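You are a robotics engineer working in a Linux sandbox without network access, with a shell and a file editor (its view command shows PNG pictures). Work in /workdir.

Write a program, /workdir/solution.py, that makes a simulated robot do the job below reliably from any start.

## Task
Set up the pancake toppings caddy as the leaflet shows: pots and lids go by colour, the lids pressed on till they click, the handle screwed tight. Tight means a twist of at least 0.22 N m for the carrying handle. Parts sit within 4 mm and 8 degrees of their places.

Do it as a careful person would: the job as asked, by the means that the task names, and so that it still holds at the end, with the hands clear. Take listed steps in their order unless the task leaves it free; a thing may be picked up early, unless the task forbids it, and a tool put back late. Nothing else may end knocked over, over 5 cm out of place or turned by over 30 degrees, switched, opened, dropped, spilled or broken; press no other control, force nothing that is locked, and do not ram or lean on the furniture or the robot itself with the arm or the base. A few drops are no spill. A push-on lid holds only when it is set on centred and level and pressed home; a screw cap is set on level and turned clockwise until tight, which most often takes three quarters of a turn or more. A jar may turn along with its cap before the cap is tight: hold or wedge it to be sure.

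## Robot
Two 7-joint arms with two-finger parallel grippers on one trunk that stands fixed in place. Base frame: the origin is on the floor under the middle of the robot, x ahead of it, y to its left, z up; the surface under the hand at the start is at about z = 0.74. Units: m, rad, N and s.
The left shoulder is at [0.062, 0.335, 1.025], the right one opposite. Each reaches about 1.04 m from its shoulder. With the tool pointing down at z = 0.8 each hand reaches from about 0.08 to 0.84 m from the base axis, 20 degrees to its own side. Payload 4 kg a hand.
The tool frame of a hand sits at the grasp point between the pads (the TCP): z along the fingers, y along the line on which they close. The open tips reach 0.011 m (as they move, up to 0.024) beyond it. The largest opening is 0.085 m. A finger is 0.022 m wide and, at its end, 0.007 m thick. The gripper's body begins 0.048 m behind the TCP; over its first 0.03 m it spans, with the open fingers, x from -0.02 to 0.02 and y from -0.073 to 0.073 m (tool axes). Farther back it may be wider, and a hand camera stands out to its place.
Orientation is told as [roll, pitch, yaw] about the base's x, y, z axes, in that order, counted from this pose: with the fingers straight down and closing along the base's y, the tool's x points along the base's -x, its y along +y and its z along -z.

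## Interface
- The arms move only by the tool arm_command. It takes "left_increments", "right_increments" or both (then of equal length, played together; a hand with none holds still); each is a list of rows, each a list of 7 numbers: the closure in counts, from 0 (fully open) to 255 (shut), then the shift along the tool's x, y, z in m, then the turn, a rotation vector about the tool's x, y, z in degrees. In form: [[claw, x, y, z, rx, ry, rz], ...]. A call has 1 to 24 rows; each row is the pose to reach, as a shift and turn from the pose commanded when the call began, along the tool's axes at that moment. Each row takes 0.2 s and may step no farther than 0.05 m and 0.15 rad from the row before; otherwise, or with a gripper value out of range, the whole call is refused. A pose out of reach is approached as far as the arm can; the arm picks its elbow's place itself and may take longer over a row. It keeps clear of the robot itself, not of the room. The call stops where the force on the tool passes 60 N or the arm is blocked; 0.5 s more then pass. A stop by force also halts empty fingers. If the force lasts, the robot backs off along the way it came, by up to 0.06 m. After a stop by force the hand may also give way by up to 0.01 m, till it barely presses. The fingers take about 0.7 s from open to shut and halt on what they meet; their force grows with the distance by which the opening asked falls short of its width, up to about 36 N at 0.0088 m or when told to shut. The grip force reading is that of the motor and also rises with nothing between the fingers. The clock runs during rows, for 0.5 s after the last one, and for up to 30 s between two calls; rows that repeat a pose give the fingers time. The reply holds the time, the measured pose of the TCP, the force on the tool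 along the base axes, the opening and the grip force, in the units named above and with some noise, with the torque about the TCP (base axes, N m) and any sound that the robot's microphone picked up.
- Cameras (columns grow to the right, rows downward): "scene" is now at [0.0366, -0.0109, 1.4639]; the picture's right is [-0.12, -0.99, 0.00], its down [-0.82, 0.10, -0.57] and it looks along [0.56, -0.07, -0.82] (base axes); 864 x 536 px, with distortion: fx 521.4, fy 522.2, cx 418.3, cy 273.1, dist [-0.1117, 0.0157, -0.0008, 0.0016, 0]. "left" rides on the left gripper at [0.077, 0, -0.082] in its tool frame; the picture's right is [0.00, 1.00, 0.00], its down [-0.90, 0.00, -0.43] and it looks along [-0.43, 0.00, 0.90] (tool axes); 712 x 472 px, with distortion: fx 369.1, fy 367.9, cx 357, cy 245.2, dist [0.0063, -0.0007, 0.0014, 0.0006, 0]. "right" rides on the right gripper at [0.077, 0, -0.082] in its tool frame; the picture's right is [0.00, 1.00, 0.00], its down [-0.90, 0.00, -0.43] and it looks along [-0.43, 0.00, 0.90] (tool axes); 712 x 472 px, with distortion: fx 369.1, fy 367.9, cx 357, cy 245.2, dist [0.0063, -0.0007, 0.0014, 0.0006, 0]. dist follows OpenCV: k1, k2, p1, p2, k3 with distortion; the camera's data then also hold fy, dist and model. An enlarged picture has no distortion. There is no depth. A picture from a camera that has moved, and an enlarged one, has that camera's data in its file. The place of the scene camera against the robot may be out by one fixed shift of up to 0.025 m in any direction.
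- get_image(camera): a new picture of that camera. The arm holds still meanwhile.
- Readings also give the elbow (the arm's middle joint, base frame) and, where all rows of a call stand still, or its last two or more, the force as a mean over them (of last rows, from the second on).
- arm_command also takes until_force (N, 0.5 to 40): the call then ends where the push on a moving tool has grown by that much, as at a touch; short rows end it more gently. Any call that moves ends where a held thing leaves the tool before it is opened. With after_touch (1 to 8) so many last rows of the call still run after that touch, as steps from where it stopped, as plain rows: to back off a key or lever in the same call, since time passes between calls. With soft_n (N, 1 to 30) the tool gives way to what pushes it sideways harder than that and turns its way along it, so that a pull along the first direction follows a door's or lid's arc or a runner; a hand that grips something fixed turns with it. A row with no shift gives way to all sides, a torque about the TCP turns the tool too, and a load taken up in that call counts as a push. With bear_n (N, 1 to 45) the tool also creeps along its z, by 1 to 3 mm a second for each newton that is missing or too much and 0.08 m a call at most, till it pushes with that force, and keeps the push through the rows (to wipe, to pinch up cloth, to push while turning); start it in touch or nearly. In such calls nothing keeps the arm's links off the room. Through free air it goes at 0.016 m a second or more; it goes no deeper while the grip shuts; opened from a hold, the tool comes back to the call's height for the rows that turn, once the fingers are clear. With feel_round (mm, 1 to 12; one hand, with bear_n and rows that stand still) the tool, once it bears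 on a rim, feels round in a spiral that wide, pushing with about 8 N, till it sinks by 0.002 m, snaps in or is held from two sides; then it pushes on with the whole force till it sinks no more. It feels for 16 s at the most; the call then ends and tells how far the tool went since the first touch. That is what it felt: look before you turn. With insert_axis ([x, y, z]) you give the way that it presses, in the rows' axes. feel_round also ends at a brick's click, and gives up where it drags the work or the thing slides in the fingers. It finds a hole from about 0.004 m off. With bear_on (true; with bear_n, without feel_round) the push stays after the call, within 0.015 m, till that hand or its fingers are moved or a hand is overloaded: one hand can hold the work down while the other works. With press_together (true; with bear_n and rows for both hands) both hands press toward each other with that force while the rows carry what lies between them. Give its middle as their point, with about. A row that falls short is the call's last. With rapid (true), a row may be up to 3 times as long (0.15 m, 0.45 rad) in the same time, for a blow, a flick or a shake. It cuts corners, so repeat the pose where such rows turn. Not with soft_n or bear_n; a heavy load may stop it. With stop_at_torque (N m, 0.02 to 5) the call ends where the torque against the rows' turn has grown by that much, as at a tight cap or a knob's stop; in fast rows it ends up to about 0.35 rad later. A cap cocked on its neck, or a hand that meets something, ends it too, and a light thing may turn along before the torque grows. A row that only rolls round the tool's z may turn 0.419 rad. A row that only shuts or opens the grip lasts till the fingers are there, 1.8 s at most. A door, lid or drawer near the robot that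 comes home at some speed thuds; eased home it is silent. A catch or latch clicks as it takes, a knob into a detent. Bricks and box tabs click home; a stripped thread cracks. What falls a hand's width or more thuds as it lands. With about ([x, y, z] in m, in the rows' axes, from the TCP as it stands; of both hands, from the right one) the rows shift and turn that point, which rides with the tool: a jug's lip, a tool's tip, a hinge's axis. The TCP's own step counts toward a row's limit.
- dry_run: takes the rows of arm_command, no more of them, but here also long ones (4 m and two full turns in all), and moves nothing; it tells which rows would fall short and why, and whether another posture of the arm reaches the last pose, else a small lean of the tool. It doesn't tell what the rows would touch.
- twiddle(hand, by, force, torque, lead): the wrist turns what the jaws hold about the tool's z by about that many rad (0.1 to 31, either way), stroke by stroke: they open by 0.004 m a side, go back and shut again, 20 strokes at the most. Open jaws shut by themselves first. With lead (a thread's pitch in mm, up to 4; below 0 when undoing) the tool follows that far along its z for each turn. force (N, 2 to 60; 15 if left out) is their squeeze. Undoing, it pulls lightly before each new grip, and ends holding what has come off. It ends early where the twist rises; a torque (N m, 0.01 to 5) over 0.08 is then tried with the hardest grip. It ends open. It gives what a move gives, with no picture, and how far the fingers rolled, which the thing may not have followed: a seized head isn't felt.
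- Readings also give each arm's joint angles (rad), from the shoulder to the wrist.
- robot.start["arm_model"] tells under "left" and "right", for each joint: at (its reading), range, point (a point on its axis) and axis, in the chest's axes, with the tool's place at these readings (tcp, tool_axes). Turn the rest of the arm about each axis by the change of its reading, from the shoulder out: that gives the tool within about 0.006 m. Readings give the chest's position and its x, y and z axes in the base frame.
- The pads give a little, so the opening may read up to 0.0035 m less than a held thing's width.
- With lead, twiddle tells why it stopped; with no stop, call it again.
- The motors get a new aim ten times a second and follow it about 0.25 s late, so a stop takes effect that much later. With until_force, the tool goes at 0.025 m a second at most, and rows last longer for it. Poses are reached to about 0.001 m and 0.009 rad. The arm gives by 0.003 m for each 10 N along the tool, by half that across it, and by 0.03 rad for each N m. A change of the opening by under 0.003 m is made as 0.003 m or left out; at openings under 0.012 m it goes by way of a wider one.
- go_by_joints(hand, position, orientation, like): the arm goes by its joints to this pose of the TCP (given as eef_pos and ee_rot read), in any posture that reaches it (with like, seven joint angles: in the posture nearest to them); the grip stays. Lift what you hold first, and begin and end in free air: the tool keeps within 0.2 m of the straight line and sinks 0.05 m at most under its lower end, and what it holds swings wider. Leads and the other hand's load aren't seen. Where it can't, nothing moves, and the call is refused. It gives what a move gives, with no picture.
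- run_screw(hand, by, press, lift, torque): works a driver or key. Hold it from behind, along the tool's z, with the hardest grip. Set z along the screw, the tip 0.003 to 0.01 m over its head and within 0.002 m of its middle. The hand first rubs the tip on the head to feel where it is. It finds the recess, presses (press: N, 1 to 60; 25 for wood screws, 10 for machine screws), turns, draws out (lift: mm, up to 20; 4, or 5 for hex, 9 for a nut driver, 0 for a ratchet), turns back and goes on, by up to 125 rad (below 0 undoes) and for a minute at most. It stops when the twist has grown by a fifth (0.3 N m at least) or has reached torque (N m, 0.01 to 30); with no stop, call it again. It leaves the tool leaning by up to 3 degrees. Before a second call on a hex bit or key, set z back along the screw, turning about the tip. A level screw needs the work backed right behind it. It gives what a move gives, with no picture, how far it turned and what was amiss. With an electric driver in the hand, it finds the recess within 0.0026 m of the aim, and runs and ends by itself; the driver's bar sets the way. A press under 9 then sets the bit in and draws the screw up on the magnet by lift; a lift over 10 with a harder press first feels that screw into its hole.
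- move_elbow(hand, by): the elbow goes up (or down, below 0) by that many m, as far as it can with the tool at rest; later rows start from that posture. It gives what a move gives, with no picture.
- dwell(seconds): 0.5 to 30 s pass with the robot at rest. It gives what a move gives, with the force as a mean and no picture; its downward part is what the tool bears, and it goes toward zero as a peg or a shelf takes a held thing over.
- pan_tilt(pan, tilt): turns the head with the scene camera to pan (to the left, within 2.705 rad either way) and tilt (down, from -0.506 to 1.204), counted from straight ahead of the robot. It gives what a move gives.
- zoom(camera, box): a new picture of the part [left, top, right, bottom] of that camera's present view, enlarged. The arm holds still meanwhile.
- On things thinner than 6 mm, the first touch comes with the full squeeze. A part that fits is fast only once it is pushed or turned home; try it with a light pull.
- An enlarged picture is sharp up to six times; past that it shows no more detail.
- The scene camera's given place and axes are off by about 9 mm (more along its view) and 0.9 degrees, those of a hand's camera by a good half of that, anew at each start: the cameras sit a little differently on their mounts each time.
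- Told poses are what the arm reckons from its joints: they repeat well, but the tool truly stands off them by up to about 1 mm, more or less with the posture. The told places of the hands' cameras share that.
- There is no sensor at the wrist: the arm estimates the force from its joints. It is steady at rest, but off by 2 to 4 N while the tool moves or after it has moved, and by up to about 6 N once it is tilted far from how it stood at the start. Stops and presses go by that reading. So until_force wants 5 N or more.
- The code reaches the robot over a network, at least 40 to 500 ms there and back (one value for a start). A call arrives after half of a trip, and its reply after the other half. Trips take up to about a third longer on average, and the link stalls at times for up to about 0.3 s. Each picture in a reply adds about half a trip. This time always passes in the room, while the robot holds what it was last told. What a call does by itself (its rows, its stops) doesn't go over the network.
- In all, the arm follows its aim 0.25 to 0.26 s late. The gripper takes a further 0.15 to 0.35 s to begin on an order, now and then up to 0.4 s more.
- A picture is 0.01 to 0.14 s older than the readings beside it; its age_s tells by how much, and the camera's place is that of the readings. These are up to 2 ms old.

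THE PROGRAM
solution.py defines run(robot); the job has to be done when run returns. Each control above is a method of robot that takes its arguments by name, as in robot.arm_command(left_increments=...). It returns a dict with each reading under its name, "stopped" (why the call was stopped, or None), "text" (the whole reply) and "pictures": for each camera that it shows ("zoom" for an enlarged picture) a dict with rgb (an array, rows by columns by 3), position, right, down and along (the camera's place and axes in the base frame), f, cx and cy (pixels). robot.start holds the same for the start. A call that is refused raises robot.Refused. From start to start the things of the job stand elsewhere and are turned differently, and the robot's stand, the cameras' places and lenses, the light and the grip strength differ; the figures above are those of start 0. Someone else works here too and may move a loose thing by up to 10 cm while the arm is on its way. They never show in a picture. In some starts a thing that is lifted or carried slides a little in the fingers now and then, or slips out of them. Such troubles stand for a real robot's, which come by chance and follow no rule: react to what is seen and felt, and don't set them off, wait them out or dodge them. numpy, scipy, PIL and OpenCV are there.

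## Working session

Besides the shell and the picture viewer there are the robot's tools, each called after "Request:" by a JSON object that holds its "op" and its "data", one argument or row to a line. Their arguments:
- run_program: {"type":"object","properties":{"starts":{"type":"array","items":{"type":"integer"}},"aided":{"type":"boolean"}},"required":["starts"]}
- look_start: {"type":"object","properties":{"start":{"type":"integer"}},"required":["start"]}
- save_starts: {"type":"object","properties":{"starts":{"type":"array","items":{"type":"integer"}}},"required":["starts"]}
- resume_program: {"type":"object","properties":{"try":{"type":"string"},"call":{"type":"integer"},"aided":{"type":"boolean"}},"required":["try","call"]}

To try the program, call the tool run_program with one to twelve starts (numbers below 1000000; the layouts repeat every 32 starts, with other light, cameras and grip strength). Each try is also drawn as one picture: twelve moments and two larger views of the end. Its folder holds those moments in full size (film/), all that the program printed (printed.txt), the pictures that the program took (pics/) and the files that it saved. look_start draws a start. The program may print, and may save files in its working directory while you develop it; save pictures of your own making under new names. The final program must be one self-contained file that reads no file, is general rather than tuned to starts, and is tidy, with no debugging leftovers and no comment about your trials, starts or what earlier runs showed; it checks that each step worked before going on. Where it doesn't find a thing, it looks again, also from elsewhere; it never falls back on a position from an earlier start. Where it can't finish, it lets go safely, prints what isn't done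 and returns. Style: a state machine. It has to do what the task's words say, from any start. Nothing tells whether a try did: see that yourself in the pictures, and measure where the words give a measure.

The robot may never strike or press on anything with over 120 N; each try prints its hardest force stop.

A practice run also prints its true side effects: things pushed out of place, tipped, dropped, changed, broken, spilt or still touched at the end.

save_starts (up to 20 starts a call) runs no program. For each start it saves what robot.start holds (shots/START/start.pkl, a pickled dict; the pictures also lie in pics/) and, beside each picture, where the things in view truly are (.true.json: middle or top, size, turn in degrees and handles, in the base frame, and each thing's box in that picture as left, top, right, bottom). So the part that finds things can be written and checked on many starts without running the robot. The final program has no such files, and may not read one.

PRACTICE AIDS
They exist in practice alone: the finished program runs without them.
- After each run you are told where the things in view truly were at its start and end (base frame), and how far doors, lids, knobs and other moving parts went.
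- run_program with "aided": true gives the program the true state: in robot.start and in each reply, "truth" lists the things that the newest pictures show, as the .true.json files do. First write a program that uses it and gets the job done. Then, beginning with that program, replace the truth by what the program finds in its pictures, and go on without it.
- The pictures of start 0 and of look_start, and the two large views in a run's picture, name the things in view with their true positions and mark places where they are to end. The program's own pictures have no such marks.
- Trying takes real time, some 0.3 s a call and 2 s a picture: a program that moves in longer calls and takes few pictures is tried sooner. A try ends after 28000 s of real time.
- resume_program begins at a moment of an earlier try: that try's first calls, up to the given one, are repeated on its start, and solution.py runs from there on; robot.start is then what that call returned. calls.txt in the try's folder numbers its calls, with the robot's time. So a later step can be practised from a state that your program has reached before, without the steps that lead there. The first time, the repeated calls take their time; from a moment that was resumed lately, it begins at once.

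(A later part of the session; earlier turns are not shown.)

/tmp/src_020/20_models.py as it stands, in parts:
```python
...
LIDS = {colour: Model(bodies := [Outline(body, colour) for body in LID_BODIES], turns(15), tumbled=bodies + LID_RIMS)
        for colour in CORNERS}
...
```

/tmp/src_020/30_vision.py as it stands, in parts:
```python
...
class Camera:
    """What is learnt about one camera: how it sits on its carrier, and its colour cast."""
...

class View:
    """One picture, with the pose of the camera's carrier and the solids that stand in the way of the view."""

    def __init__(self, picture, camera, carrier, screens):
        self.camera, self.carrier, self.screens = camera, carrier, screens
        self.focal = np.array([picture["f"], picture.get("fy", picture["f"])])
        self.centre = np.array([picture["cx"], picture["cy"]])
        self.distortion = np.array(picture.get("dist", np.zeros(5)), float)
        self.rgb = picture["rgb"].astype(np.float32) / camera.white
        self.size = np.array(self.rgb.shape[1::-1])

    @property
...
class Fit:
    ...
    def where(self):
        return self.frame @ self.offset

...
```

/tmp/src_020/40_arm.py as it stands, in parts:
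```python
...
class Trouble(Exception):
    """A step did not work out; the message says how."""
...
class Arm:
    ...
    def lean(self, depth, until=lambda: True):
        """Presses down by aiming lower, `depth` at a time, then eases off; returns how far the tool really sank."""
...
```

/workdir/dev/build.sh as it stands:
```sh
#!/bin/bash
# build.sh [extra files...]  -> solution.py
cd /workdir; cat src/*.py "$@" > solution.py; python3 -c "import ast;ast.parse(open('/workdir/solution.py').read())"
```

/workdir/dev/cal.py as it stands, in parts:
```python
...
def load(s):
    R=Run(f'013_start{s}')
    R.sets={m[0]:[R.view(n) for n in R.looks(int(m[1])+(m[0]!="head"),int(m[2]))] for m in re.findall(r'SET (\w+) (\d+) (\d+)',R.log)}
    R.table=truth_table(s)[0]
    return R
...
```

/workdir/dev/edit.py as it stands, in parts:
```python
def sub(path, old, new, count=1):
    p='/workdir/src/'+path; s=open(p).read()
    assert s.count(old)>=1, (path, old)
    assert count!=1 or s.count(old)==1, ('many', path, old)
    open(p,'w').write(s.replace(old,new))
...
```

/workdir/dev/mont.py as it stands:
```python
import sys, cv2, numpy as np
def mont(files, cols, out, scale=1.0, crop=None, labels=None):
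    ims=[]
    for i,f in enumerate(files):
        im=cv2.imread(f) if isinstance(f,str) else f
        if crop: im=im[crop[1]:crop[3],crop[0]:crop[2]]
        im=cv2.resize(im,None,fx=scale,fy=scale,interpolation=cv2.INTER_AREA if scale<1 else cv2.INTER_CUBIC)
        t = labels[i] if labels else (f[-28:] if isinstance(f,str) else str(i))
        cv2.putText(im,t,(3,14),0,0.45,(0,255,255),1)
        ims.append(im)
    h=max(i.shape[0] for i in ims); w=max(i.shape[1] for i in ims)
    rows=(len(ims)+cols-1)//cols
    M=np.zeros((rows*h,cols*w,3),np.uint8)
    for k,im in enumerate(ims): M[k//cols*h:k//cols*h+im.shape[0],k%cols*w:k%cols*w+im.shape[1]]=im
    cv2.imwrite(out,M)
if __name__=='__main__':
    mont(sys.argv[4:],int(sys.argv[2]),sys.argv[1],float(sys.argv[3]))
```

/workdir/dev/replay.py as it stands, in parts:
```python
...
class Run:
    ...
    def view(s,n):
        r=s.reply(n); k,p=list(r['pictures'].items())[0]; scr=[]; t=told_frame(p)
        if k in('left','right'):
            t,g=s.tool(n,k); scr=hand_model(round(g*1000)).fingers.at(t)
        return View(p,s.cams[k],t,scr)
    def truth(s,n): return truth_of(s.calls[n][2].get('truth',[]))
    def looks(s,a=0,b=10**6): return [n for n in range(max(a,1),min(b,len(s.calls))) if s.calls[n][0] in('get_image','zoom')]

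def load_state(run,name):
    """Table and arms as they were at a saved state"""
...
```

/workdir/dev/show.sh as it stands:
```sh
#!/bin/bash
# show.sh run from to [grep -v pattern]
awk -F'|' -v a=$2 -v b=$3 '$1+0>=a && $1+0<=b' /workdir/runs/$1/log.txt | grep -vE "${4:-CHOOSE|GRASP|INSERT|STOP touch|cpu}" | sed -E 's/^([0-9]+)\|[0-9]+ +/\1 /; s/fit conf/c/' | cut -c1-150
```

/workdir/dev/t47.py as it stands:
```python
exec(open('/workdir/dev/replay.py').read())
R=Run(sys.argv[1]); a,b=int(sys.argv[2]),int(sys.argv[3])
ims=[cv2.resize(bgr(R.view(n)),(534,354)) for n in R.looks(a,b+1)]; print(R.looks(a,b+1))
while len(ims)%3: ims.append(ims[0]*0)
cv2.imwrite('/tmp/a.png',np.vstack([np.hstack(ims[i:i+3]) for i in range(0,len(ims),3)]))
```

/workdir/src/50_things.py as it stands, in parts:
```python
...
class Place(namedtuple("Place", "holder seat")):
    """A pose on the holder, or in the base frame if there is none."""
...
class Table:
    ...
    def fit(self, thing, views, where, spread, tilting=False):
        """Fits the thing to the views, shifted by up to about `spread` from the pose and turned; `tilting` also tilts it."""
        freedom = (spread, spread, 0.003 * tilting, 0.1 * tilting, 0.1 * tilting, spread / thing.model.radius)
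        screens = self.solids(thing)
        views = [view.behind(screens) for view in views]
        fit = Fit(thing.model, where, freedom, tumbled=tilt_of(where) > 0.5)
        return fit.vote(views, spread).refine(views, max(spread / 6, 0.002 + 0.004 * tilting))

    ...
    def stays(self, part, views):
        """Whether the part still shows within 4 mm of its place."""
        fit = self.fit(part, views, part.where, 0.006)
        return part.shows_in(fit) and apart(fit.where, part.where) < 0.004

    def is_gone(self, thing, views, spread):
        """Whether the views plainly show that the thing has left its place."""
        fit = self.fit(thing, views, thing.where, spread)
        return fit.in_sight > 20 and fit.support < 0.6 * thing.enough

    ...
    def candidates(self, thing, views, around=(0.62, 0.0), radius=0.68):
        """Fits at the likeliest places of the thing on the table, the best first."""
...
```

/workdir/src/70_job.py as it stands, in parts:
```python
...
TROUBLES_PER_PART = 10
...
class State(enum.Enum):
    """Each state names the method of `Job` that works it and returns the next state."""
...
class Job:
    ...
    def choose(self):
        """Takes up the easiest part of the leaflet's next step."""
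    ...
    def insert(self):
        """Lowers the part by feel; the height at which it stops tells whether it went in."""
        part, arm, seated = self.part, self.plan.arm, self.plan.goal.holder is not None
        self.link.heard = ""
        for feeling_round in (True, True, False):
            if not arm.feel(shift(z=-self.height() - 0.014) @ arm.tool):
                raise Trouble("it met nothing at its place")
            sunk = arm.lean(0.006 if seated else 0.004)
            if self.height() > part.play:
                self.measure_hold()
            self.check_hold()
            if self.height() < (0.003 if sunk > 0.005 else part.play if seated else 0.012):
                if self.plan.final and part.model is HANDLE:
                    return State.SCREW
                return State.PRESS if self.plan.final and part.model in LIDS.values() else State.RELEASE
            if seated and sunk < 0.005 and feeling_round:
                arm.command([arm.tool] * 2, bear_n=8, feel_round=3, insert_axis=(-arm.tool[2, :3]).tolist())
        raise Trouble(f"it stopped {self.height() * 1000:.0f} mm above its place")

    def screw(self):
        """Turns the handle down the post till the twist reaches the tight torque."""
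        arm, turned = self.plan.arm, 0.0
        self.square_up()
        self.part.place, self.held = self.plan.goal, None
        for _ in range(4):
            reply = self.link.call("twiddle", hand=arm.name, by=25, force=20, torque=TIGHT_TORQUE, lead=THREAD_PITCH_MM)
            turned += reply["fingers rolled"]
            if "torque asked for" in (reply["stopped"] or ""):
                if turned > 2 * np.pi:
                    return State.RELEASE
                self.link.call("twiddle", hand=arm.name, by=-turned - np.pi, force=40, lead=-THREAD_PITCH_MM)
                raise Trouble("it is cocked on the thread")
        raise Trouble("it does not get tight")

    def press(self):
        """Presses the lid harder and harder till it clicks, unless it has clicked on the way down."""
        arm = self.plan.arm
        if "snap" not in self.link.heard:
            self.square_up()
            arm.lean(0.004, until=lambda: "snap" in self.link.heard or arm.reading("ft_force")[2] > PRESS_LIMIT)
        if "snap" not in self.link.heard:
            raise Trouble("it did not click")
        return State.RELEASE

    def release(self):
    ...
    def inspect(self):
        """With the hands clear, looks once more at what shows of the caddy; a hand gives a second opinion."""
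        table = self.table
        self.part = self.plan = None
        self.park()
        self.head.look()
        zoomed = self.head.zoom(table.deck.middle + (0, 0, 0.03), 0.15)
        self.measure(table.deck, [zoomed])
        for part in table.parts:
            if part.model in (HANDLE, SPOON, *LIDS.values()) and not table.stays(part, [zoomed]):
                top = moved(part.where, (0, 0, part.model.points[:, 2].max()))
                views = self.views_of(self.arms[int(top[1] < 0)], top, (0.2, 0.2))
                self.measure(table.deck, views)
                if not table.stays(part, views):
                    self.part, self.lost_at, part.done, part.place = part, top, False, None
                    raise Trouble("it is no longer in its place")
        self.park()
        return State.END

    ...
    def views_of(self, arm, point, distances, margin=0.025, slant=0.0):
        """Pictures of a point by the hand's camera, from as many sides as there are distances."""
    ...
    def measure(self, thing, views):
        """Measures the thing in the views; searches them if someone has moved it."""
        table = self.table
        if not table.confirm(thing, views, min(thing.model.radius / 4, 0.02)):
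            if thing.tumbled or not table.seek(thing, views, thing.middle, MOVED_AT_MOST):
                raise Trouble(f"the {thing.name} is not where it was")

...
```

Request:
{"op": "save_starts", "data": {
  "starts": [96,97,98,99,100,101,102,103,104,105,106,107,108,109,110,111,128,129,130,131]
}}

```text
shots/96: start.pkl, pics/000_scene.true.json, pics/000_right.true.json, pics/000_left.true.json
shots/97: start.pkl, pics/000_scene.true.json, pics/000_right.true.json, pics/000_left.true.json
shots/98: start.pkl, pics/000_scene.true.json, pics/000_right.true.json, pics/000_left.true.json
shots/99: start.pkl, pics/000_scene.true.json, pics/000_right.true.json, pics/000_left.true.json
shots/100: start.pkl, pics/000_scene.true.json, pics/000_right.true.json, pics/000_left.true.json
shots/101: start.pkl, pics/000_scene.true.json, pics/000_right.true.json, pics/000_left.true.json
shots/102: start.pkl, pics/000_scene.true.json, pics/000_right.true.json, pics/000_left.true.json
shots/103: start.pkl, pics/000_scene.true.json, pics/000_right.true.json, pics/000_left.true.json
shots/104: start.pkl, pics/000_scene.true.json, pics/000_right.true.json, pics/000_left.true.json
shots/105: start.pkl, pics/000_scene.true.json, pics/000_right.true.json, pics/000_left.true.json
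shots/106: start.pkl, pics/000_scene.true.json, pics/000_right.true.json, pics/000_left.true.json
shots/107: start.pkl, pics/000_scene.true.json, pics/000_right.true.json, pics/000_left.true.json
shots/108: start.pkl, pics/000_scene.true.json, pics/000_right.true.json, pics/000_left.true.json
shots/109: start.pkl, pics/000_scene.true.json, pics/000_right.true.json, pics/000_left.true.json
shots/110: start.pkl, pics/000_scene.true.json, pics/000_right.true.json, pics/000_left.true.json
shots/111: start.pkl, pics/000_scene.true.json, pics/000_right.true.json, pics/000_left.true.json
shots/128: start.pkl, pics/000_scene.true.json, pics/000_right.true.json, pics/000_left.true.json
shots/129: start.pkl, pics/000_scene.true.json, pics/000_right.true.json, pics/000_left.true.json
shots/130: start.pkl, pics/000_scene.true.json, pics/000_right.true.json, pics/000_left.true.json
shots/131: start.pkl, pics/000_scene.true.json, pics/000_right.true.json, pics/000_left.true.json
```

Request:
{"op": "save_starts", "data": {
  "starts": [132,133,134,135,136,137,138,139,140,141,142,143,160,161,162,163,164,165,166,167]
}}

```text
shots/132: start.pkl, pics/000_scene.true.json, pics/000_right.true.json, pics/000_left.true.json
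shots/133: start.pkl, pics/000_scene.true.json, pics/000_right.true.json, pics/000_left.true.json
shots/134: start.pkl, pics/000_scene.true.json, pics/000_right.true.json, pics/000_left.true.json
shots/135: start.pkl, pics/000_scene.true.json, pics/000_right.true.json, pics/000_left.true.json
shots/136: start.pkl, pics/000_scene.true.json, pics/000_right.true.json, pics/000_left.true.json
shots/137: start.pkl, pics/000_scene.true.json, pics/000_right.true.json, pics/000_left.true.json
shots/138: start.pkl, pics/000_scene.true.json, pics/000_right.true.json, pics/000_left.true.json
shots/139: start.pkl, pics/000_scene.true.json, pics/000_right.true.json, pics/000_left.true.json
shots/140: start.pkl, pics/000_scene.true.json, pics/000_right.true.json, pics/000_left.true.json
shots/141: start.pkl, pics/000_scene.true.json, pics/000_right.true.json, pics/000_left.true.json
shots/142: start.pkl, pics/000_scene.true.json, pics/000_right.true.json, pics/000_left.true.json
shots/143: start.pkl, pics/000_scene.true.json, pics/000_right.true.json, pics/000_left.true.json
shots/160: start.pkl, pics/000_scene.true.json, pics/000_right.true.json, pics/000_left.true.json
shots/161: start.pkl, pics/000_scene.true.json, pics/000_right.true.json, pics/000_left.true.json
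shots/162: start.pkl, pics/000_scene.true.json, pics/000_right.true.json, pics/000_left.true.json
shots/163: start.pkl, pics/000_scene.true.json, pics/000_right.true.json, pics/000_left.true.json
shots/164: start.pkl, pics/000_scene.true.json, pics/000_right.true.json, pics/000_left.true.json
shots/165: start.pkl, pics/000_scene.true.json, pics/000_right.true.json, pics/000_left.true.json
shots/166: start.pkl, pics/000_scene.true.json, pics/000_right.true.json, pics/000_left.true.json
shots/167: start.pkl, pics/000_scene.true.json, pics/000_right.true.json, pics/000_left.true.json
```

```bash
cd /workdir; cat > dev/t64.py <<'EOF'
exec(open('/workdir/dev/lib.py').read())
rows=[]
for d in sorted(glob.glob('/workdir/shots/*/start.pkl'),key=lambda f:int(f.split('/')[-2])):
    s=pickle.load(open(d,'rb')); n=int(d.split('/')[-2])
    for k,p in s['pictures'].items():
        c=Camera(p,np.eye(4)); rows.append((n,k,c.white,(p['rgb']>=250).mean((0,1))))
print(len(rows))
for k in ('scene','left','right'):
    r=sorted([x for x in rows if x[1]==k],key=lambda x:-x[2].max())
    print(k,*['%d:%s c%.0f'%(n,w.astype(int),100*c.max()) for n,_,w,c in r[:6]+r[-3:]],sep='  ')
EOF
python3 dev/t64.py
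```

```text
168
scene  136:[204 179 148] c1  138:[200 168 130] c2  161:[197 178 146] c0  163:[196 161 129] c1  106:[192 169 137] c1  13:[191 159 127] c0  131:[139 125 101] c0  11:[138 124 102] c0  3:[133 116  92] c0
left  142:[252 198 159] c28  96:[222 185 146] c11  132:[208 182 151] c2  137:[205 181 150] c1  109:[203 162 131] c3  143:[193 171 145] c0  11:[133 116  96] c0  141:[133 116  96] c0  14:[129 109  90] c0
right  142:[226 201 173] c4  9:[215 191 157] c1  136:[210 180 146] c0  138:[208 177 141] c2  137:[206 183 152] c1  161:[205 175 141] c1  140:[146 130 108] c0  11:[144 122  96] c0  164:[138 122  97] c0
```

```bash
cd /workdir; cat > dev/t65.py <<'EOF'
exec(open('/workdir/dev/replay.py').read())
R=Run('023_start64'); t,arms,part=load_state('023_start64',sorted((os.path.basename(f)[6:-4] for f in glob.glob('/workdir/runs/023_start64/state_*choose.pkl')),key=lambda s:int(s.split('_')[0]))[0])
for th,n in ((t.parts[10],33),(t.cooler,30),(t.parts[6],50),(t.parts[4],47),(t.deck,29),(t.cooler,29)):
    n=R.looks(n-3,n+1)[-1]; v=R.view(n); T=R.truth(n)
    c=t.candidates(th,[v],th.middle,0.04); print(th.name,n,[('%.2f'%f.support,np.round(f.where[:2,3]*1000,1)) for f in c[:1]])
t,arms,part=load_state('023_start64','584_recover'); part.place=Place(t.cooler,part.seats[0])
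for ns in ([R.looks(577,581)[-1]],R.looks(581,585)):
    print(ns,t.fit(part,[R.view(n) for n in ns],part.where,0.006).support)
EOF
python3 dev/t65.py; cat > /tmp/e.py <<'EOF'
exec(open('/workdir/dev/edit.py').read())
sub('30_vision.py','''        self.rgb = picture["rgb"].astype(np.float32) / camera.white
''','''        self.rgb = camera.develop(picture["rgb"])
''')
sub('30_vision.py','''axis=0)


class View:''','''axis=0)

    def develop(self, raw):
        """The picture without the cast. Where the warm light has burnt out the red, green and blue tell it."""
        red, green, blue = np.moveaxis(raw.astype(np.float32) / self.white, -1, 0)
        return np.dstack([np.maximum(red, (raw[..., 0] > 245) * (1.35 * green - 0.35 * blue)), green, blue])


class View:''')
sub('70_job.py','''                views = self.views_of(self.arms[int(top[1] < 0)], top, (0.2, 0.2))
                self.measure(table.deck, views)
                if not table.stays(part, views):
''','''                views = self.views_of(self.arms[int(top[1] < 0)], top, (0.2, 0.2))
                self.measure(table.deck, views)
                if table.is_gone(part, views, 0.003):
''')
sub('70_job.py','''                if turned > 2 * np.pi:
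                    return State.RELEASE
''','''                if turned > 2 * np.pi:
                    self.part.done = True
                    return State.RELEASE
''')
sub('70_job.py','''            raise Trouble("it did not click")
''','''            raise Trouble("it did not click")
        self.part.place, self.part.done, self.held = self.plan.goal, True, None
''')
sub('70_job.py','''            sunk = arm.lean(0.006 if seated else 0.004)
''','''            sunk = arm.lean(0.006 if seated else 0.004)
            if self.plan.final and part.model in LIDS.values() and "snap" in self.link.heard:
                return State.PRESS
''')
EOF
python3 /tmp/e.py; echo after; python3 dev/t65.py; grep -h -E "heard|snap|click|thud" runs/023*/log.txt | awk '{$1="";print}' | cut -c1-60 | sort | uniq -c | sort -rn | head
```

```text
yellow lid 33 [('0.13', array([ 336.6, -323.6]))]
cooler 30 [('0.71', array([540.9, -46.6]))]
yellow pot 50 [('0.69', array([ 523.6, -203. ]))]
red pot 47 []
deck 29 [('0.88', array([465.5, 156.9]))]
cooler 29 [('0.82', array([542.1, -46.1]))]
[580] 0.2383195614524553
[582, 584] 0.6040268456375839
after
yellow lid 33 [('0.94', array([ 337.5, -322.2]))]
cooler 30 [('0.76', array([541.4, -46.6]))]
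yellow pot 50 [('0.83', array([ 523.5, -203.1]))]
red pot 47 []
deck 29 [('0.88', array([465.5, 157. ]))]
cooler 29 [('0.82', array([542.1, -46.1]))]
[580] 0.7049180327868853
[582, 584] 0.6778523489932886
     47  arm_command snap
      5  TROUBLE it did not click
      1  arm_command STOP touch snap
```

```bash
cd /workdir; cat > /tmp/cfg.py <<'EOF'
DROP = {5: 0.35, 6: 0.35, "range": (0.6, 1.0)}; TROUBLES_PER_PART = 6
EOF
dev/build.sh dev/debug.py /tmp/cfg.py dev/drops.py; cp -r src /tmp/src_024
```

```text
(no output)
```

Request:
{"op": "run_program", "data": {
  "starts": [142,64,131,108],
  "aided": true
}}

```text
start 142: the program ran to its end; ended at 1873 s after 877 calls; force stops 0; side effects: none; picture: runs/026_start142/film.png
truly, at the start (base frame, m): marble cooler middle [0.555, -0.078, 0.783], turned 90.0 degrees; ice pack middle [0.898, 0.243, 0.748], turned -19.0 degrees; ice pack middle [0.726, -0.069, 0.748], turned -4.0 degrees; sour cream pot middle [0.855, -0.398, 0.766], turned 89.0 degrees; apple sauce pot middle [0.613, -0.264, 0.766], turned -76.0 degrees; chives pot middle [0.73, -0.256, 0.766], turned -107.0 degrees; cranberry pot middle [0.596, -0.381, 0.766], turned -87.0 degrees; caddy deck middle [0.456, 0.259, 0.754], turned 80.0 degrees; topping spoon middle [0.713, 0.363, 0.809], turned -92.0 degrees; topping spoon middle [0.711, 0.313, 0.809], turned -92.0 degrees; topping spoon middle [0.71, 0.263, 0.809], turned -92.0 degrees; topping spoon middle [0.708, 0.213, 0.809], turned -92.0 degrees; blue pot lid middle [0.709, -0.474, 0.752], turned 165.0 degrees; yellow pot lid middle [0.421, -0.249, 0.752], turned -80.0 degrees; green pot lid middle [0.523, -0.462, 0.752], turned -100.0 degrees; red pot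 lid middle [0.526, -0.257, 0.752], turned -91.0 degrees
truly, at the end (base frame, m): marble cooler middle [0.555, -0.078, 0.783], turned 90.0 degrees; ice pack middle [0.554, -0.028, 0.762], turned -90.0 degrees; sour cream pot middle [0.514, -0.127, 0.797], turned 158.0 degrees; apple sauce pot middle [0.516, -0.028, 0.797], turned -122.0 degrees; chives pot middle [0.592, -0.127, 0.797], turned 161.0 degrees; cranberry pot middle [0.593, -0.028, 0.797], turned -42.0 degrees; caddy deck middle [0.554, -0.078, 0.799], turned 90.0 degrees; topping spoon middle [0.592, -0.173, 0.815], turned 87.0 degrees; topping spoon middle [0.514, -0.173, 0.815], turned 90.0 degrees; topping spoon middle [0.516, 0.018, 0.815], turned 90.0 degrees; topping spoon middle [0.593, 0.017, 0.815], turned 90.0 degrees; blue pot lid middle [0.514, -0.127, 0.828], turned -155.0 degrees; yellow pot lid middle [0.516, -0.028, 0.828], turned -98.0 degrees; green pot lid middle [0.592, -0.127, 0.828], turned -80.0 degrees; red pot lid middle [0.593, -0.028, 0.828], turned -37.0 degrees; carrying handle middle [0.555, -0.078, 0.846], turned 46.0 degrees
yellow pot: practice drop
green pot: practice drop
red lid: practice drop
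red lid: the red lid is not where it was
spoon: it faces the wrong way
The caddy is set up.

start 64: the program ran to its end; ended at 1369 s after 631 calls; force stops 0; side effects: none; picture: runs/026_start64/film.png
truly, at the start (base frame, m): marble cooler middle [0.544, -0.046, 0.783], turned 0.0 degrees; ice pack middle [0.734, 0.028, 0.748], turned -2.0 degrees; ice pack middle [0.741, -0.14, 0.748], turned -2.0 degrees; sour cream pot middle [0.73, -0.348, 0.766], turned -145.0 degrees; apple sauce pot middle [0.524, -0.201, 0.766], turned -114.0 degrees; chives pot middle [0.625, -0.26, 0.766], turned -74.0 degrees; cranberry pot middle [0.631, -0.348, 0.766], turned 116.0 degrees; caddy deck middle [0.466, 0.157, 0.754], turned 178.0 degrees; topping spoon middle [0.739, 0.376, 0.809], turned -94.0 degrees; topping spoon middle [0.736, 0.326, 0.809], turned -94.0 degrees; topping spoon middle [0.733, 0.276, 0.809], turned -94.0 degrees; topping spoon middle [0.73, 0.226, 0.809], turned -94.0 degrees; blue pot lid middle [0.723, -0.444, 0.752], turned -70.0 degrees; yellow pot lid middle [0.339, -0.32, 0.752], turned 121.0 degrees; green pot lid middle [0.552, -0.468, 0.752], turned 172.0 degrees; red pot lid middle [0.505, -0.291, 0.752], turned 77.0 degrees
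truly, at the end (base frame, m): marble cooler middle [0.543, -0.045, 0.783], turned 0.0 degrees; ice pack middle [0.593, -0.044, 0.762], turned 0.0 degrees; ice pack middle [0.494, -0.045, 0.762], turned 0.0 degrees; sour cream pot middle [0.593, -0.084, 0.797], turned 82.0 degrees; apple sauce pot middle [0.493, -0.084, 0.797], turned 47.0 degrees; chives pot middle [0.592, -0.012, 0.813], turned 137.0 degrees; cranberry pot middle [0.493, -0.006, 0.797], turned 75.0 degrees; caddy deck middle [0.543, -0.045, 0.799], turned -179.0 degrees; topping spoon middle [0.739, 0.376, 0.809], turned -94.0 degrees; topping spoon middle [0.736, 0.326, 0.809], turned -94.0 degrees; topping spoon middle [0.733, 0.276, 0.809], turned -94.0 degrees; topping spoon middle [0.73, 0.226, 0.809], turned -94.0 degrees; blue pot lid middle [0.723, -0.444, 0.752], turned -70.0 degrees; yellow pot lid middle [0.339, -0.32, 0.752], turned 121.0 degrees; green pot lid middle [0.552, -0.468, 0.752], turned 172.0 degrees; red pot lid middle [0.505, -0.291, 0.752], turned 77.0 degrees
ice pack: it sits askew
yellow pot: practice drop
green pot: practice drop
blue pot: practice drop
green pot: no grip gets it to its place
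green pot: it is not where it was
green pot: it is not where it was
green pot: it is not where it was
green pot: it is not where it was
Not done: green pot, red lid, green lid, yellow lid, blue lid, spoon, spoon, spoon, spoon

start 131: the program ran to its end; ended at 1200 s after 419 calls; force stops 0; side effects: none; picture: runs/026_start131/film.png
truly, at the start (base frame, m): marble cooler middle [0.582, -0.031, 0.783], turned -102.0 degrees; ice pack middle [0.735, 0.087, 0.748], turned 0.0 degrees; ice pack middle [0.735, -0.08, 0.748], turned 0.0 degrees; sour cream pot middle [0.708, -0.293, 0.766], turned 15.0 degrees; apple sauce pot middle [0.54, -0.21, 0.766], turned -98.0 degrees; chives pot middle [0.701, -0.216, 0.766], turned -88.0 degrees; cranberry pot middle [0.618, -0.305, 0.766], turned -74.0 degrees; caddy deck middle [0.466, 0.266, 0.754], turned 18.0 degrees; topping spoon middle [0.745, 0.435, 0.809], turned -87.0 degrees; topping spoon middle [0.748, 0.385, 0.809], turned -87.0 degrees; topping spoon middle [0.75, 0.335, 0.809], turned -87.0 degrees; topping spoon middle [0.752, 0.285, 0.809], turned -87.0 degrees; blue pot lid middle [0.892, -0.339, 0.752], turned -65.0 degrees; yellow pot lid middle [0.528, -0.299, 0.752], turned -50.0 degrees; green pot lid middle [0.694, -0.451, 0.752], turned -75.0 degrees; red pot lid middle [0.331, -0.202, 0.752], turned -127.0 degrees
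truly, at the end (base frame, m): marble cooler middle [0.582, -0.031, 0.783], turned -102.0 degrees; ice pack middle [0.735, 0.087, 0.748], turned 0.0 degrees; ice pack middle [0.735, -0.08, 0.748], turned 0.0 degrees; sour cream pot middle [0.708, -0.293, 0.766], turned 15.0 degrees; apple sauce pot middle [0.54, -0.21, 0.766], turned -98.0 degrees; chives pot middle [0.701, -0.216, 0.766], turned -88.0 degrees; cranberry pot middle [0.618, -0.305, 0.766], turned -74.0 degrees; caddy deck middle [0.466, 0.266, 0.754], turned 18.0 degrees; topping spoon middle [0.745, 0.435, 0.809], turned -87.0 degrees; topping spoon middle [0.748, 0.385, 0.809], turned -87.0 degrees; topping spoon middle [0.75, 0.335, 0.809], turned -87.0 degrees; topping spoon middle [0.752, 0.285, 0.809], turned -87.0 degrees; blue pot lid middle [0.892, -0.339, 0.752], turned -65.0 degrees; yellow pot lid middle [0.528, -0.299, 0.752], turned -50.0 degrees; green pot lid middle [0.694, -0.451, 0.752], turned -75.0 degrees; red pot lid middle [0.331, -0.202, 0.752], turned -127.0 degrees
survey: the spoon rack is nowhere to be seen
survey: the spoon rack is nowhere to be seen
survey: the spoon rack is nowhere to be seen
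survey: the spoon rack is nowhere to be seen
survey: the spoon rack is nowhere to be seen
survey: the spoon rack is nowhere to be seen
Not done: ice pack, ice pack, deck, handle, red pot, green pot, yellow pot, blue pot, red lid, green lid, yellow lid, blue lid, spoon, spoon, spoon, spoon

start 108: the program ran to its end; ended at 1046 s after 574 calls; force stops 0; side effects: none; picture: runs/026_start108/film.png
truly, at the start (base frame, m): marble cooler middle [0.467, 0.053, 0.783], turned 30.0 degrees; ice pack middle [0.72, 0.142, 0.748], turned 15.0 degrees; ice pack middle [0.704, -0.035, 0.748], turned -25.0 degrees; sour cream pot middle [0.789, -0.267, 0.766], turned 106.0 degrees; apple sauce pot middle [0.627, -0.194, 0.766], turned 128.0 degrees; chives pot middle [0.714, -0.154, 0.766], turned -98.0 degrees; cranberry pot middle [0.652, -0.336, 0.766], turned 49.0 degrees; caddy deck middle [0.478, 0.316, 0.754], turned 7.0 degrees; topping spoon middle [0.662, 0.494, 0.809], turned -85.0 degrees; topping spoon middle [0.666, 0.445, 0.809], turned -85.0 degrees; topping spoon middle [0.671, 0.395, 0.809], turned -85.0 degrees; topping spoon middle [0.675, 0.345, 0.809], turned -85.0 degrees; blue pot lid middle [0.658, -0.43, 0.752], turned -167.0 degrees; yellow pot lid middle [0.387, -0.148, 0.752], turned -127.0 degrees; green pot lid middle [0.522, -0.311, 0.752], turned 119.0 degrees; red pot lid middle [0.523, -0.155, 0.752], turned -79.0 degrees
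truly, at the end (base frame, m): marble cooler middle [0.468, 0.053, 0.783], turned 30.0 degrees; sour cream pot middle [0.405, 0.062, 0.797], turned 92.0 degrees; apple sauce pot middle [0.493, 0.112, 0.797], turned 166.0 degrees; chives pot middle [0.444, -0.004, 0.797], turned -69.0 degrees; cranberry pot middle [0.531, 0.044, 0.797], turned 58.0 degrees; caddy deck middle [0.468, 0.053, 0.799], turned 30.0 degrees; topping spoon middle [0.531, 0.134, 0.815], turned 30.0 degrees; topping spoon middle [0.57, 0.067, 0.815], turned 27.0 degrees; topping spoon middle [0.366, 0.04, 0.815], turned 30.0 degrees; topping spoon middle [0.405, -0.027, 0.815], turned 28.0 degrees; blue pot lid middle [0.405, 0.062, 0.828], turned -122.0 degrees; yellow pot lid middle [0.493, 0.112, 0.828], turned -111.0 degrees; green pot lid middle [0.444, -0.004, 0.828], turned 158.0 degrees; red pot lid middle [0.531, 0.044, 0.828], turned -69.0 degrees; carrying handle middle [0.468, 0.053, 0.846], turned -104.0 degrees; end cap middle [0.505, 0.545, 0.748], turned -90.0 degrees
yellow pot: it is no longer between the fingers
The caddy is set up.
```

```bash
cd /workdir; dev/show.sh 026_start131 0 100 | grep -E "rack|calib|leaflet" | cut -c1-150 | head -30; python3 dev/t47.py 026_start131 28 40
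```

```text
4 cand leaflet None 0.60/178@(853.2 -44.5) 0.60/178@(840.7 -47.0)
4 cand spoon rack None 0.83/114@(802.3 398.6) 0.79/112@(803.5 381.1) 0.71/114@(801.0 408.8)
14 calib True [78.42 1.86 -87.87 -333.48 -354.38 1546.50] ice packT(-0.5 -1.9 -0.1)-0.7d deckT(0.1 -0.3 -0.0)-0.2d
26 calib True [80.15 -2.49 -78.02 -348.70 -352.56 1527.60] red potT(0.3 -0.2 0.3) green potT(0.2 -0.3 0.1) yellow potT(-0.4 -0.8 0.4) blue potT(-0.2 -
26 calib True [7.27 15.85 25.21 -15.24 2.23 -4.65]
28 c leaflet 0.73/174 (-62.4 0.4 -0.0)3.1d 
28 c spoon rack 0.36/99 (-7.0 -35.9 -0.0)0.2d 
28 cand spoon rack None 0.23/123@(664.2 447.6)
29 cand spoon rack 0.04 0.17/361@(663.2 447.2) 0.19/361@(668.0 447.9) 0.11/330@(638.6 493.4)
35 cand spoon rack 0.2 0.50/664@(751.3 303.6) 0.41/604@(751.9 290.2) 0.21/1052@(745.1 440.2)
41 cand spoon rack 0.2 0.11/518@(556.8 429.0) 0.09/288@(663.2 458.3) 0.03/343@(584.6 468.8)
47 cand spoon rack 0.2 0.18/322@(605.0 214.7) 0.13/253@(639.3 118.5) 0.02/429@(615.6 173.1)
55 cand spoon rack 0.2 0.10/613@(616.7 -211.3)
61 cand spoon rack 0.2 0.06/650@(281.1 -562.2) 0.07/532@(289.5 -599.5) 0.07/747@(275.7 -562.2)
69 cand spoon rack 0.2 0.30/826@(746.1 431.2)
75 cand spoon rack 0.2
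84 cand spoon rack 0.2
91 cand spoon rack 0.2 0.13/748@(845.4 -584.2) 0.10/535@(602.0 -583.9) 0.07/758@(691.0 -584.1)
91 TROUBLE the spoon rack is nowhere to be seen
93 c leaflet 0.93/174 (-3.4 -0.8 0.0)1.6d 
93 cand spoon rack None 0.24/123@(664.4 447.8)
94 cand spoon rack 0.04 0.13/361@(663.1 447.2) 0.15/361@(668.1 447.9) 0.10/330@(638.3 493.4)
100 cand spoon rack 0.2 0.42/608@(752.0 290.8) 0.47/607@(752.0 290.8) 0.47/608@(752.0 290.8)
[28, 29, 31, 33, 35, 37, 39]
```

View /tmp/a.png

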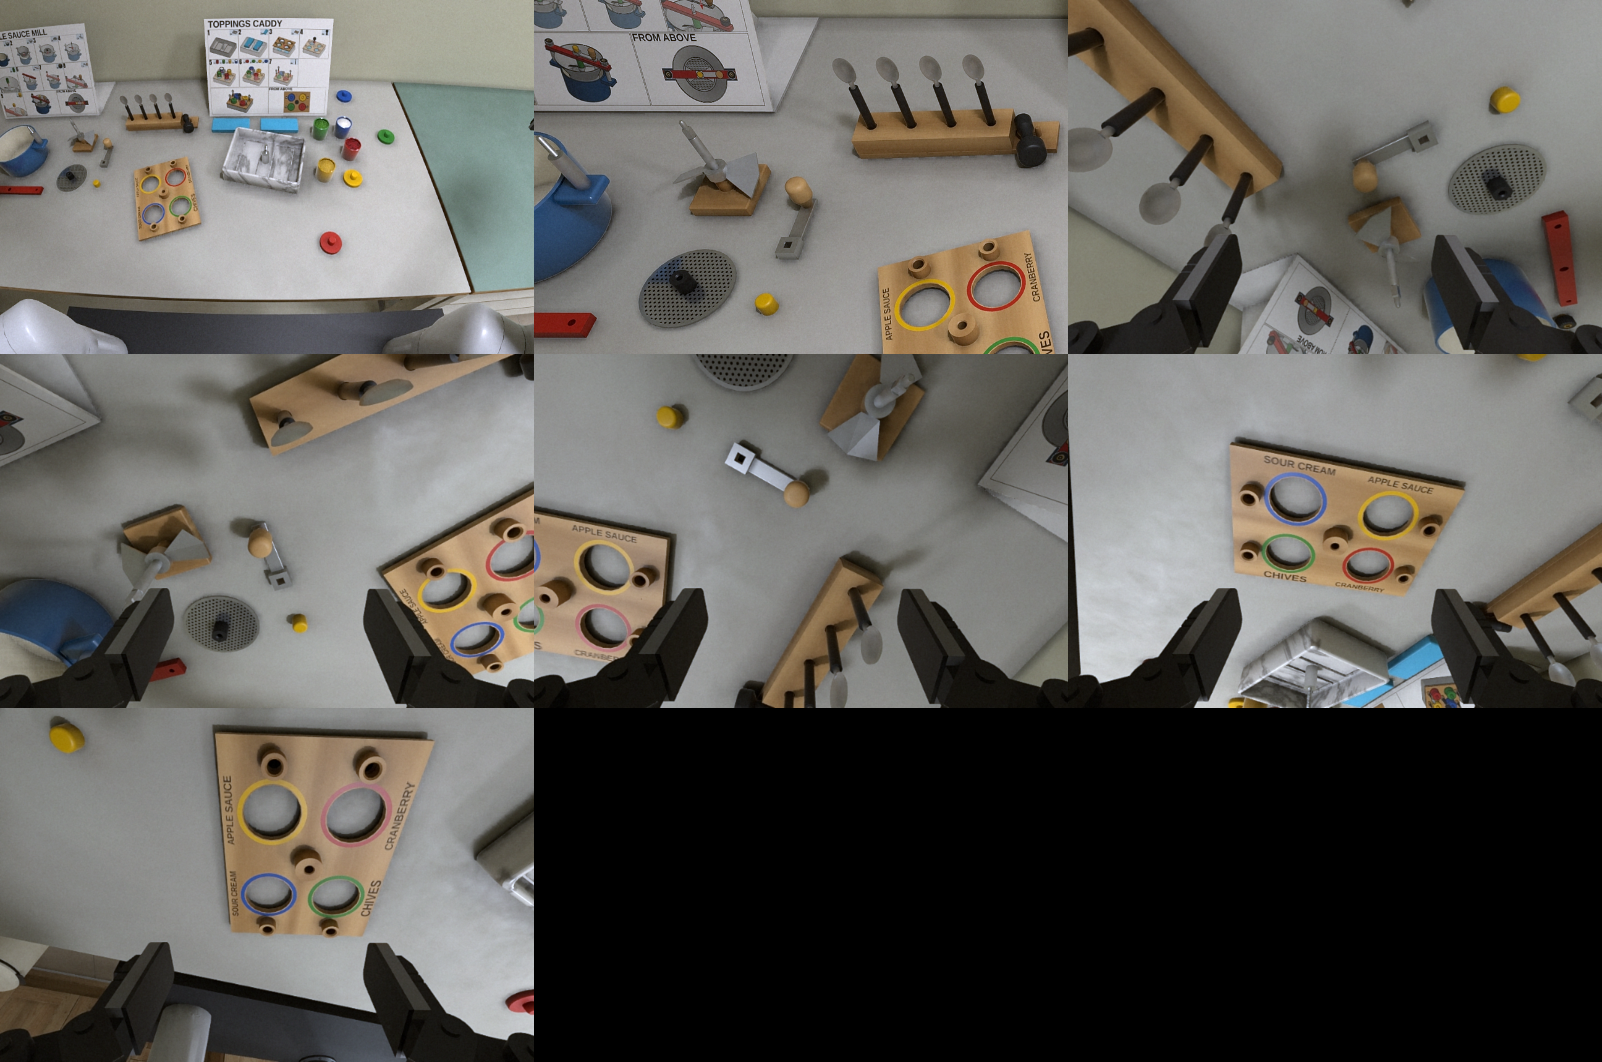

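```bash
cd /workdir; grep -h "calib True" runs/0{1[5-9],2*}_start*/log.txt | awk 'NF==8' | sed -E 's/.*\[//; s/\]//' | sort -u | python3 -c "
import sys,numpy as np
a=np.loadtxt(sys.stdin); print(len(a)); print('sd',a.std(0).round(1)); print('max',abs(a).max(0)); print(np.sort(np.linalg.norm(a[:,:3],axis=1)).round()[-8:],np.sort(np.linalg.norm(a[:,3:],axis=1)).round()[-8:])"
cat > dev/t66.py <<'EOF'
exec(open('/workdir/dev/replay.py').read())
R=Run('026_start131'); t,arms,part=load_state('026_start131','91_recover'); v=R.view(28)
print('handle',t.parts[3].middle)
print([('%.2f'%f.support,f.where[:2,3]) for f in t.candidates(t.rack,[v])][:2])
t.parts[3].place=None
print([('%.2f'%f.support,f.where[:2,3]) for f in t.candidates(t.rack,[v])][:2])
EOF
python3 dev/t66.py; grep -E "green pot|TROUBLE" runs/026_start64/log.txt | sed -E 's/^([0-9]+)\|[0-9]+ +/\1 /; s/fit conf/c/' | grep -vE "CHOOSE|GRASP|RECOVER|SURVEY" | tail -32 | cut -c1-150
```

```text
0
sd nan
handle [0.7909 0.2633 0.7553]
[('0.23', array([0.6642, 0.4475]))]
[('0.94', array([0.7477, 0.3602])), ('0.76', array([0.7465, 0.3851]))]
498 TROUBLE no grip gets it to its place
504 cand green pot None
511 exam green pot 0.2 (592.9 -83.5) True (590.5 -11.6 810.8) C(-1.5 0.4 -2.2) tilt 45/136 z73
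518 exam green pot 0.06 (590.5 -11.6) False [([0.592, -0.012, 0.813], 136)]
518 c green pot 0.35/521 (7.9 -1.9 0.0)13.3d C(2.1 -1.7 -2.2) tilt 45/136 z73
524 exam green pot 0.2 (450.0 -200.0) True (591.2 -10.7 814.9) C(-0.8 1.3 1.9) tilt 51/136 z73
532 exam green pot 0.06 (591.2 -10.7) False [([0.592, -0.012, 0.813], 136)]
532 c green pot 0.28/444 (3.7 -3.2 0.0)6.0d C(0.8 -2.0 1.9) tilt 51/136 z73
540 exam green pot 0.2 (450.0 50.0) True (594.9 -11.4 811.2) C(2.9 0.6 -1.8) tilt 132/136 z73
547 exam green pot 0.06 (594.9 -11.4) True (592.6 -11.8 811.7) C(0.6 0.2 -1.3) tilt 137/136 z73
548 PUSH green pot 
553 c green pot 0.00/0 (0.0 0.0 0.0)0.0d C(0.6 0.2 -1.3) tilt 137/136 z73
553 TROUBLE it is not where it was
560 cand green pot None
567 exam green pot 0.2 (592.9 -83.5) True (592.1 -11.7 811.0) C(0.1 0.3 -2.0) tilt 45/136 z73
574 exam green pot 0.06 (592.1 -11.7) True (592.5 -13.5 813.0) C(0.5 -1.5 0.0) tilt 135/136 z73
575 PUSH green pot 
578 c green pot 0.00/0 (-0.0 0.0 0.0)0.0d C(0.5 -1.5 0.0) tilt 135/136 z73
578 TROUBLE it is not where it was
585 cand green pot None
592 exam green pot 0.2 (592.9 -83.5) True (590.9 -12.0 811.3) C(-1.1 0.0 -1.7) tilt 45/136 z73
599 exam green pot 0.06 (590.9 -12.0) True (592.5 -13.5 813.1) C(0.5 -1.5 0.1) tilt 136/136 z73
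600 PUSH green pot 
603 c green pot 0.00/0 (0.0 0.0 0.0)0.0d C(0.5 -1.5 0.1) tilt 136/136 z73
603 TROUBLE it is not where it was
610 cand green pot None
617 exam green pot 0.2 (592.9 -83.5) True (592.1 -11.9 810.3) C(0.1 0.1 -2.7) tilt 44/136 z73
626 exam green pot 0.06 (592.1 -11.9) True (592.6 -13.6 813.5) C(0.6 -1.6 0.5) tilt 136/136 z73
627 PUSH green pot 
629 c green pot 0.00/0 (0.0 0.0 0.0)0.0d C(0.6 -1.6 0.5) tilt 136/136 z73
629 TROUBLE it is not where it was
629 GIVE_UP green pot <string>:3: UserWarning: loadtxt: input contained no data: "<_io.TextIOWrapper name='<stdin>' mode='r' encoding='utf-8'>"
numpy/_core/_methods.py:222: RuntimeWarning: Degrees of freedom <= 0 for slice
  ret = _var(a, axis=axis, dtype=dtype, out=out, ddof=ddof,
numpy/_core/_methods.py:180: RuntimeWarning: invalid value encountered in divide
  arrmean = um.true_divide(arrmean, div, out=arrmean,
numpy/_core/_methods.py:214: RuntimeWarning: invalid value encountered in scalar divide
  ret = ret.dtype.type(ret / rcount)
Traceback (most recent call last):
  File "<string>", line 3, in <module>
    a=np.loadtxt(sys.stdin); print(len(a)); print('sd',a.std(0).round(1)); print('max',abs(a).max(0)); print(np.sort(np.linalg.norm(a[:,:3],axis=1)).round()[-8:],np.sort(np.linalg.norm(a[:,3:],axis=1)).round()[-8:])
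                                                                                       ~~~~~~~~~~^^^
ValueError: zero-size array to reduction operation maximum which has no identity
```

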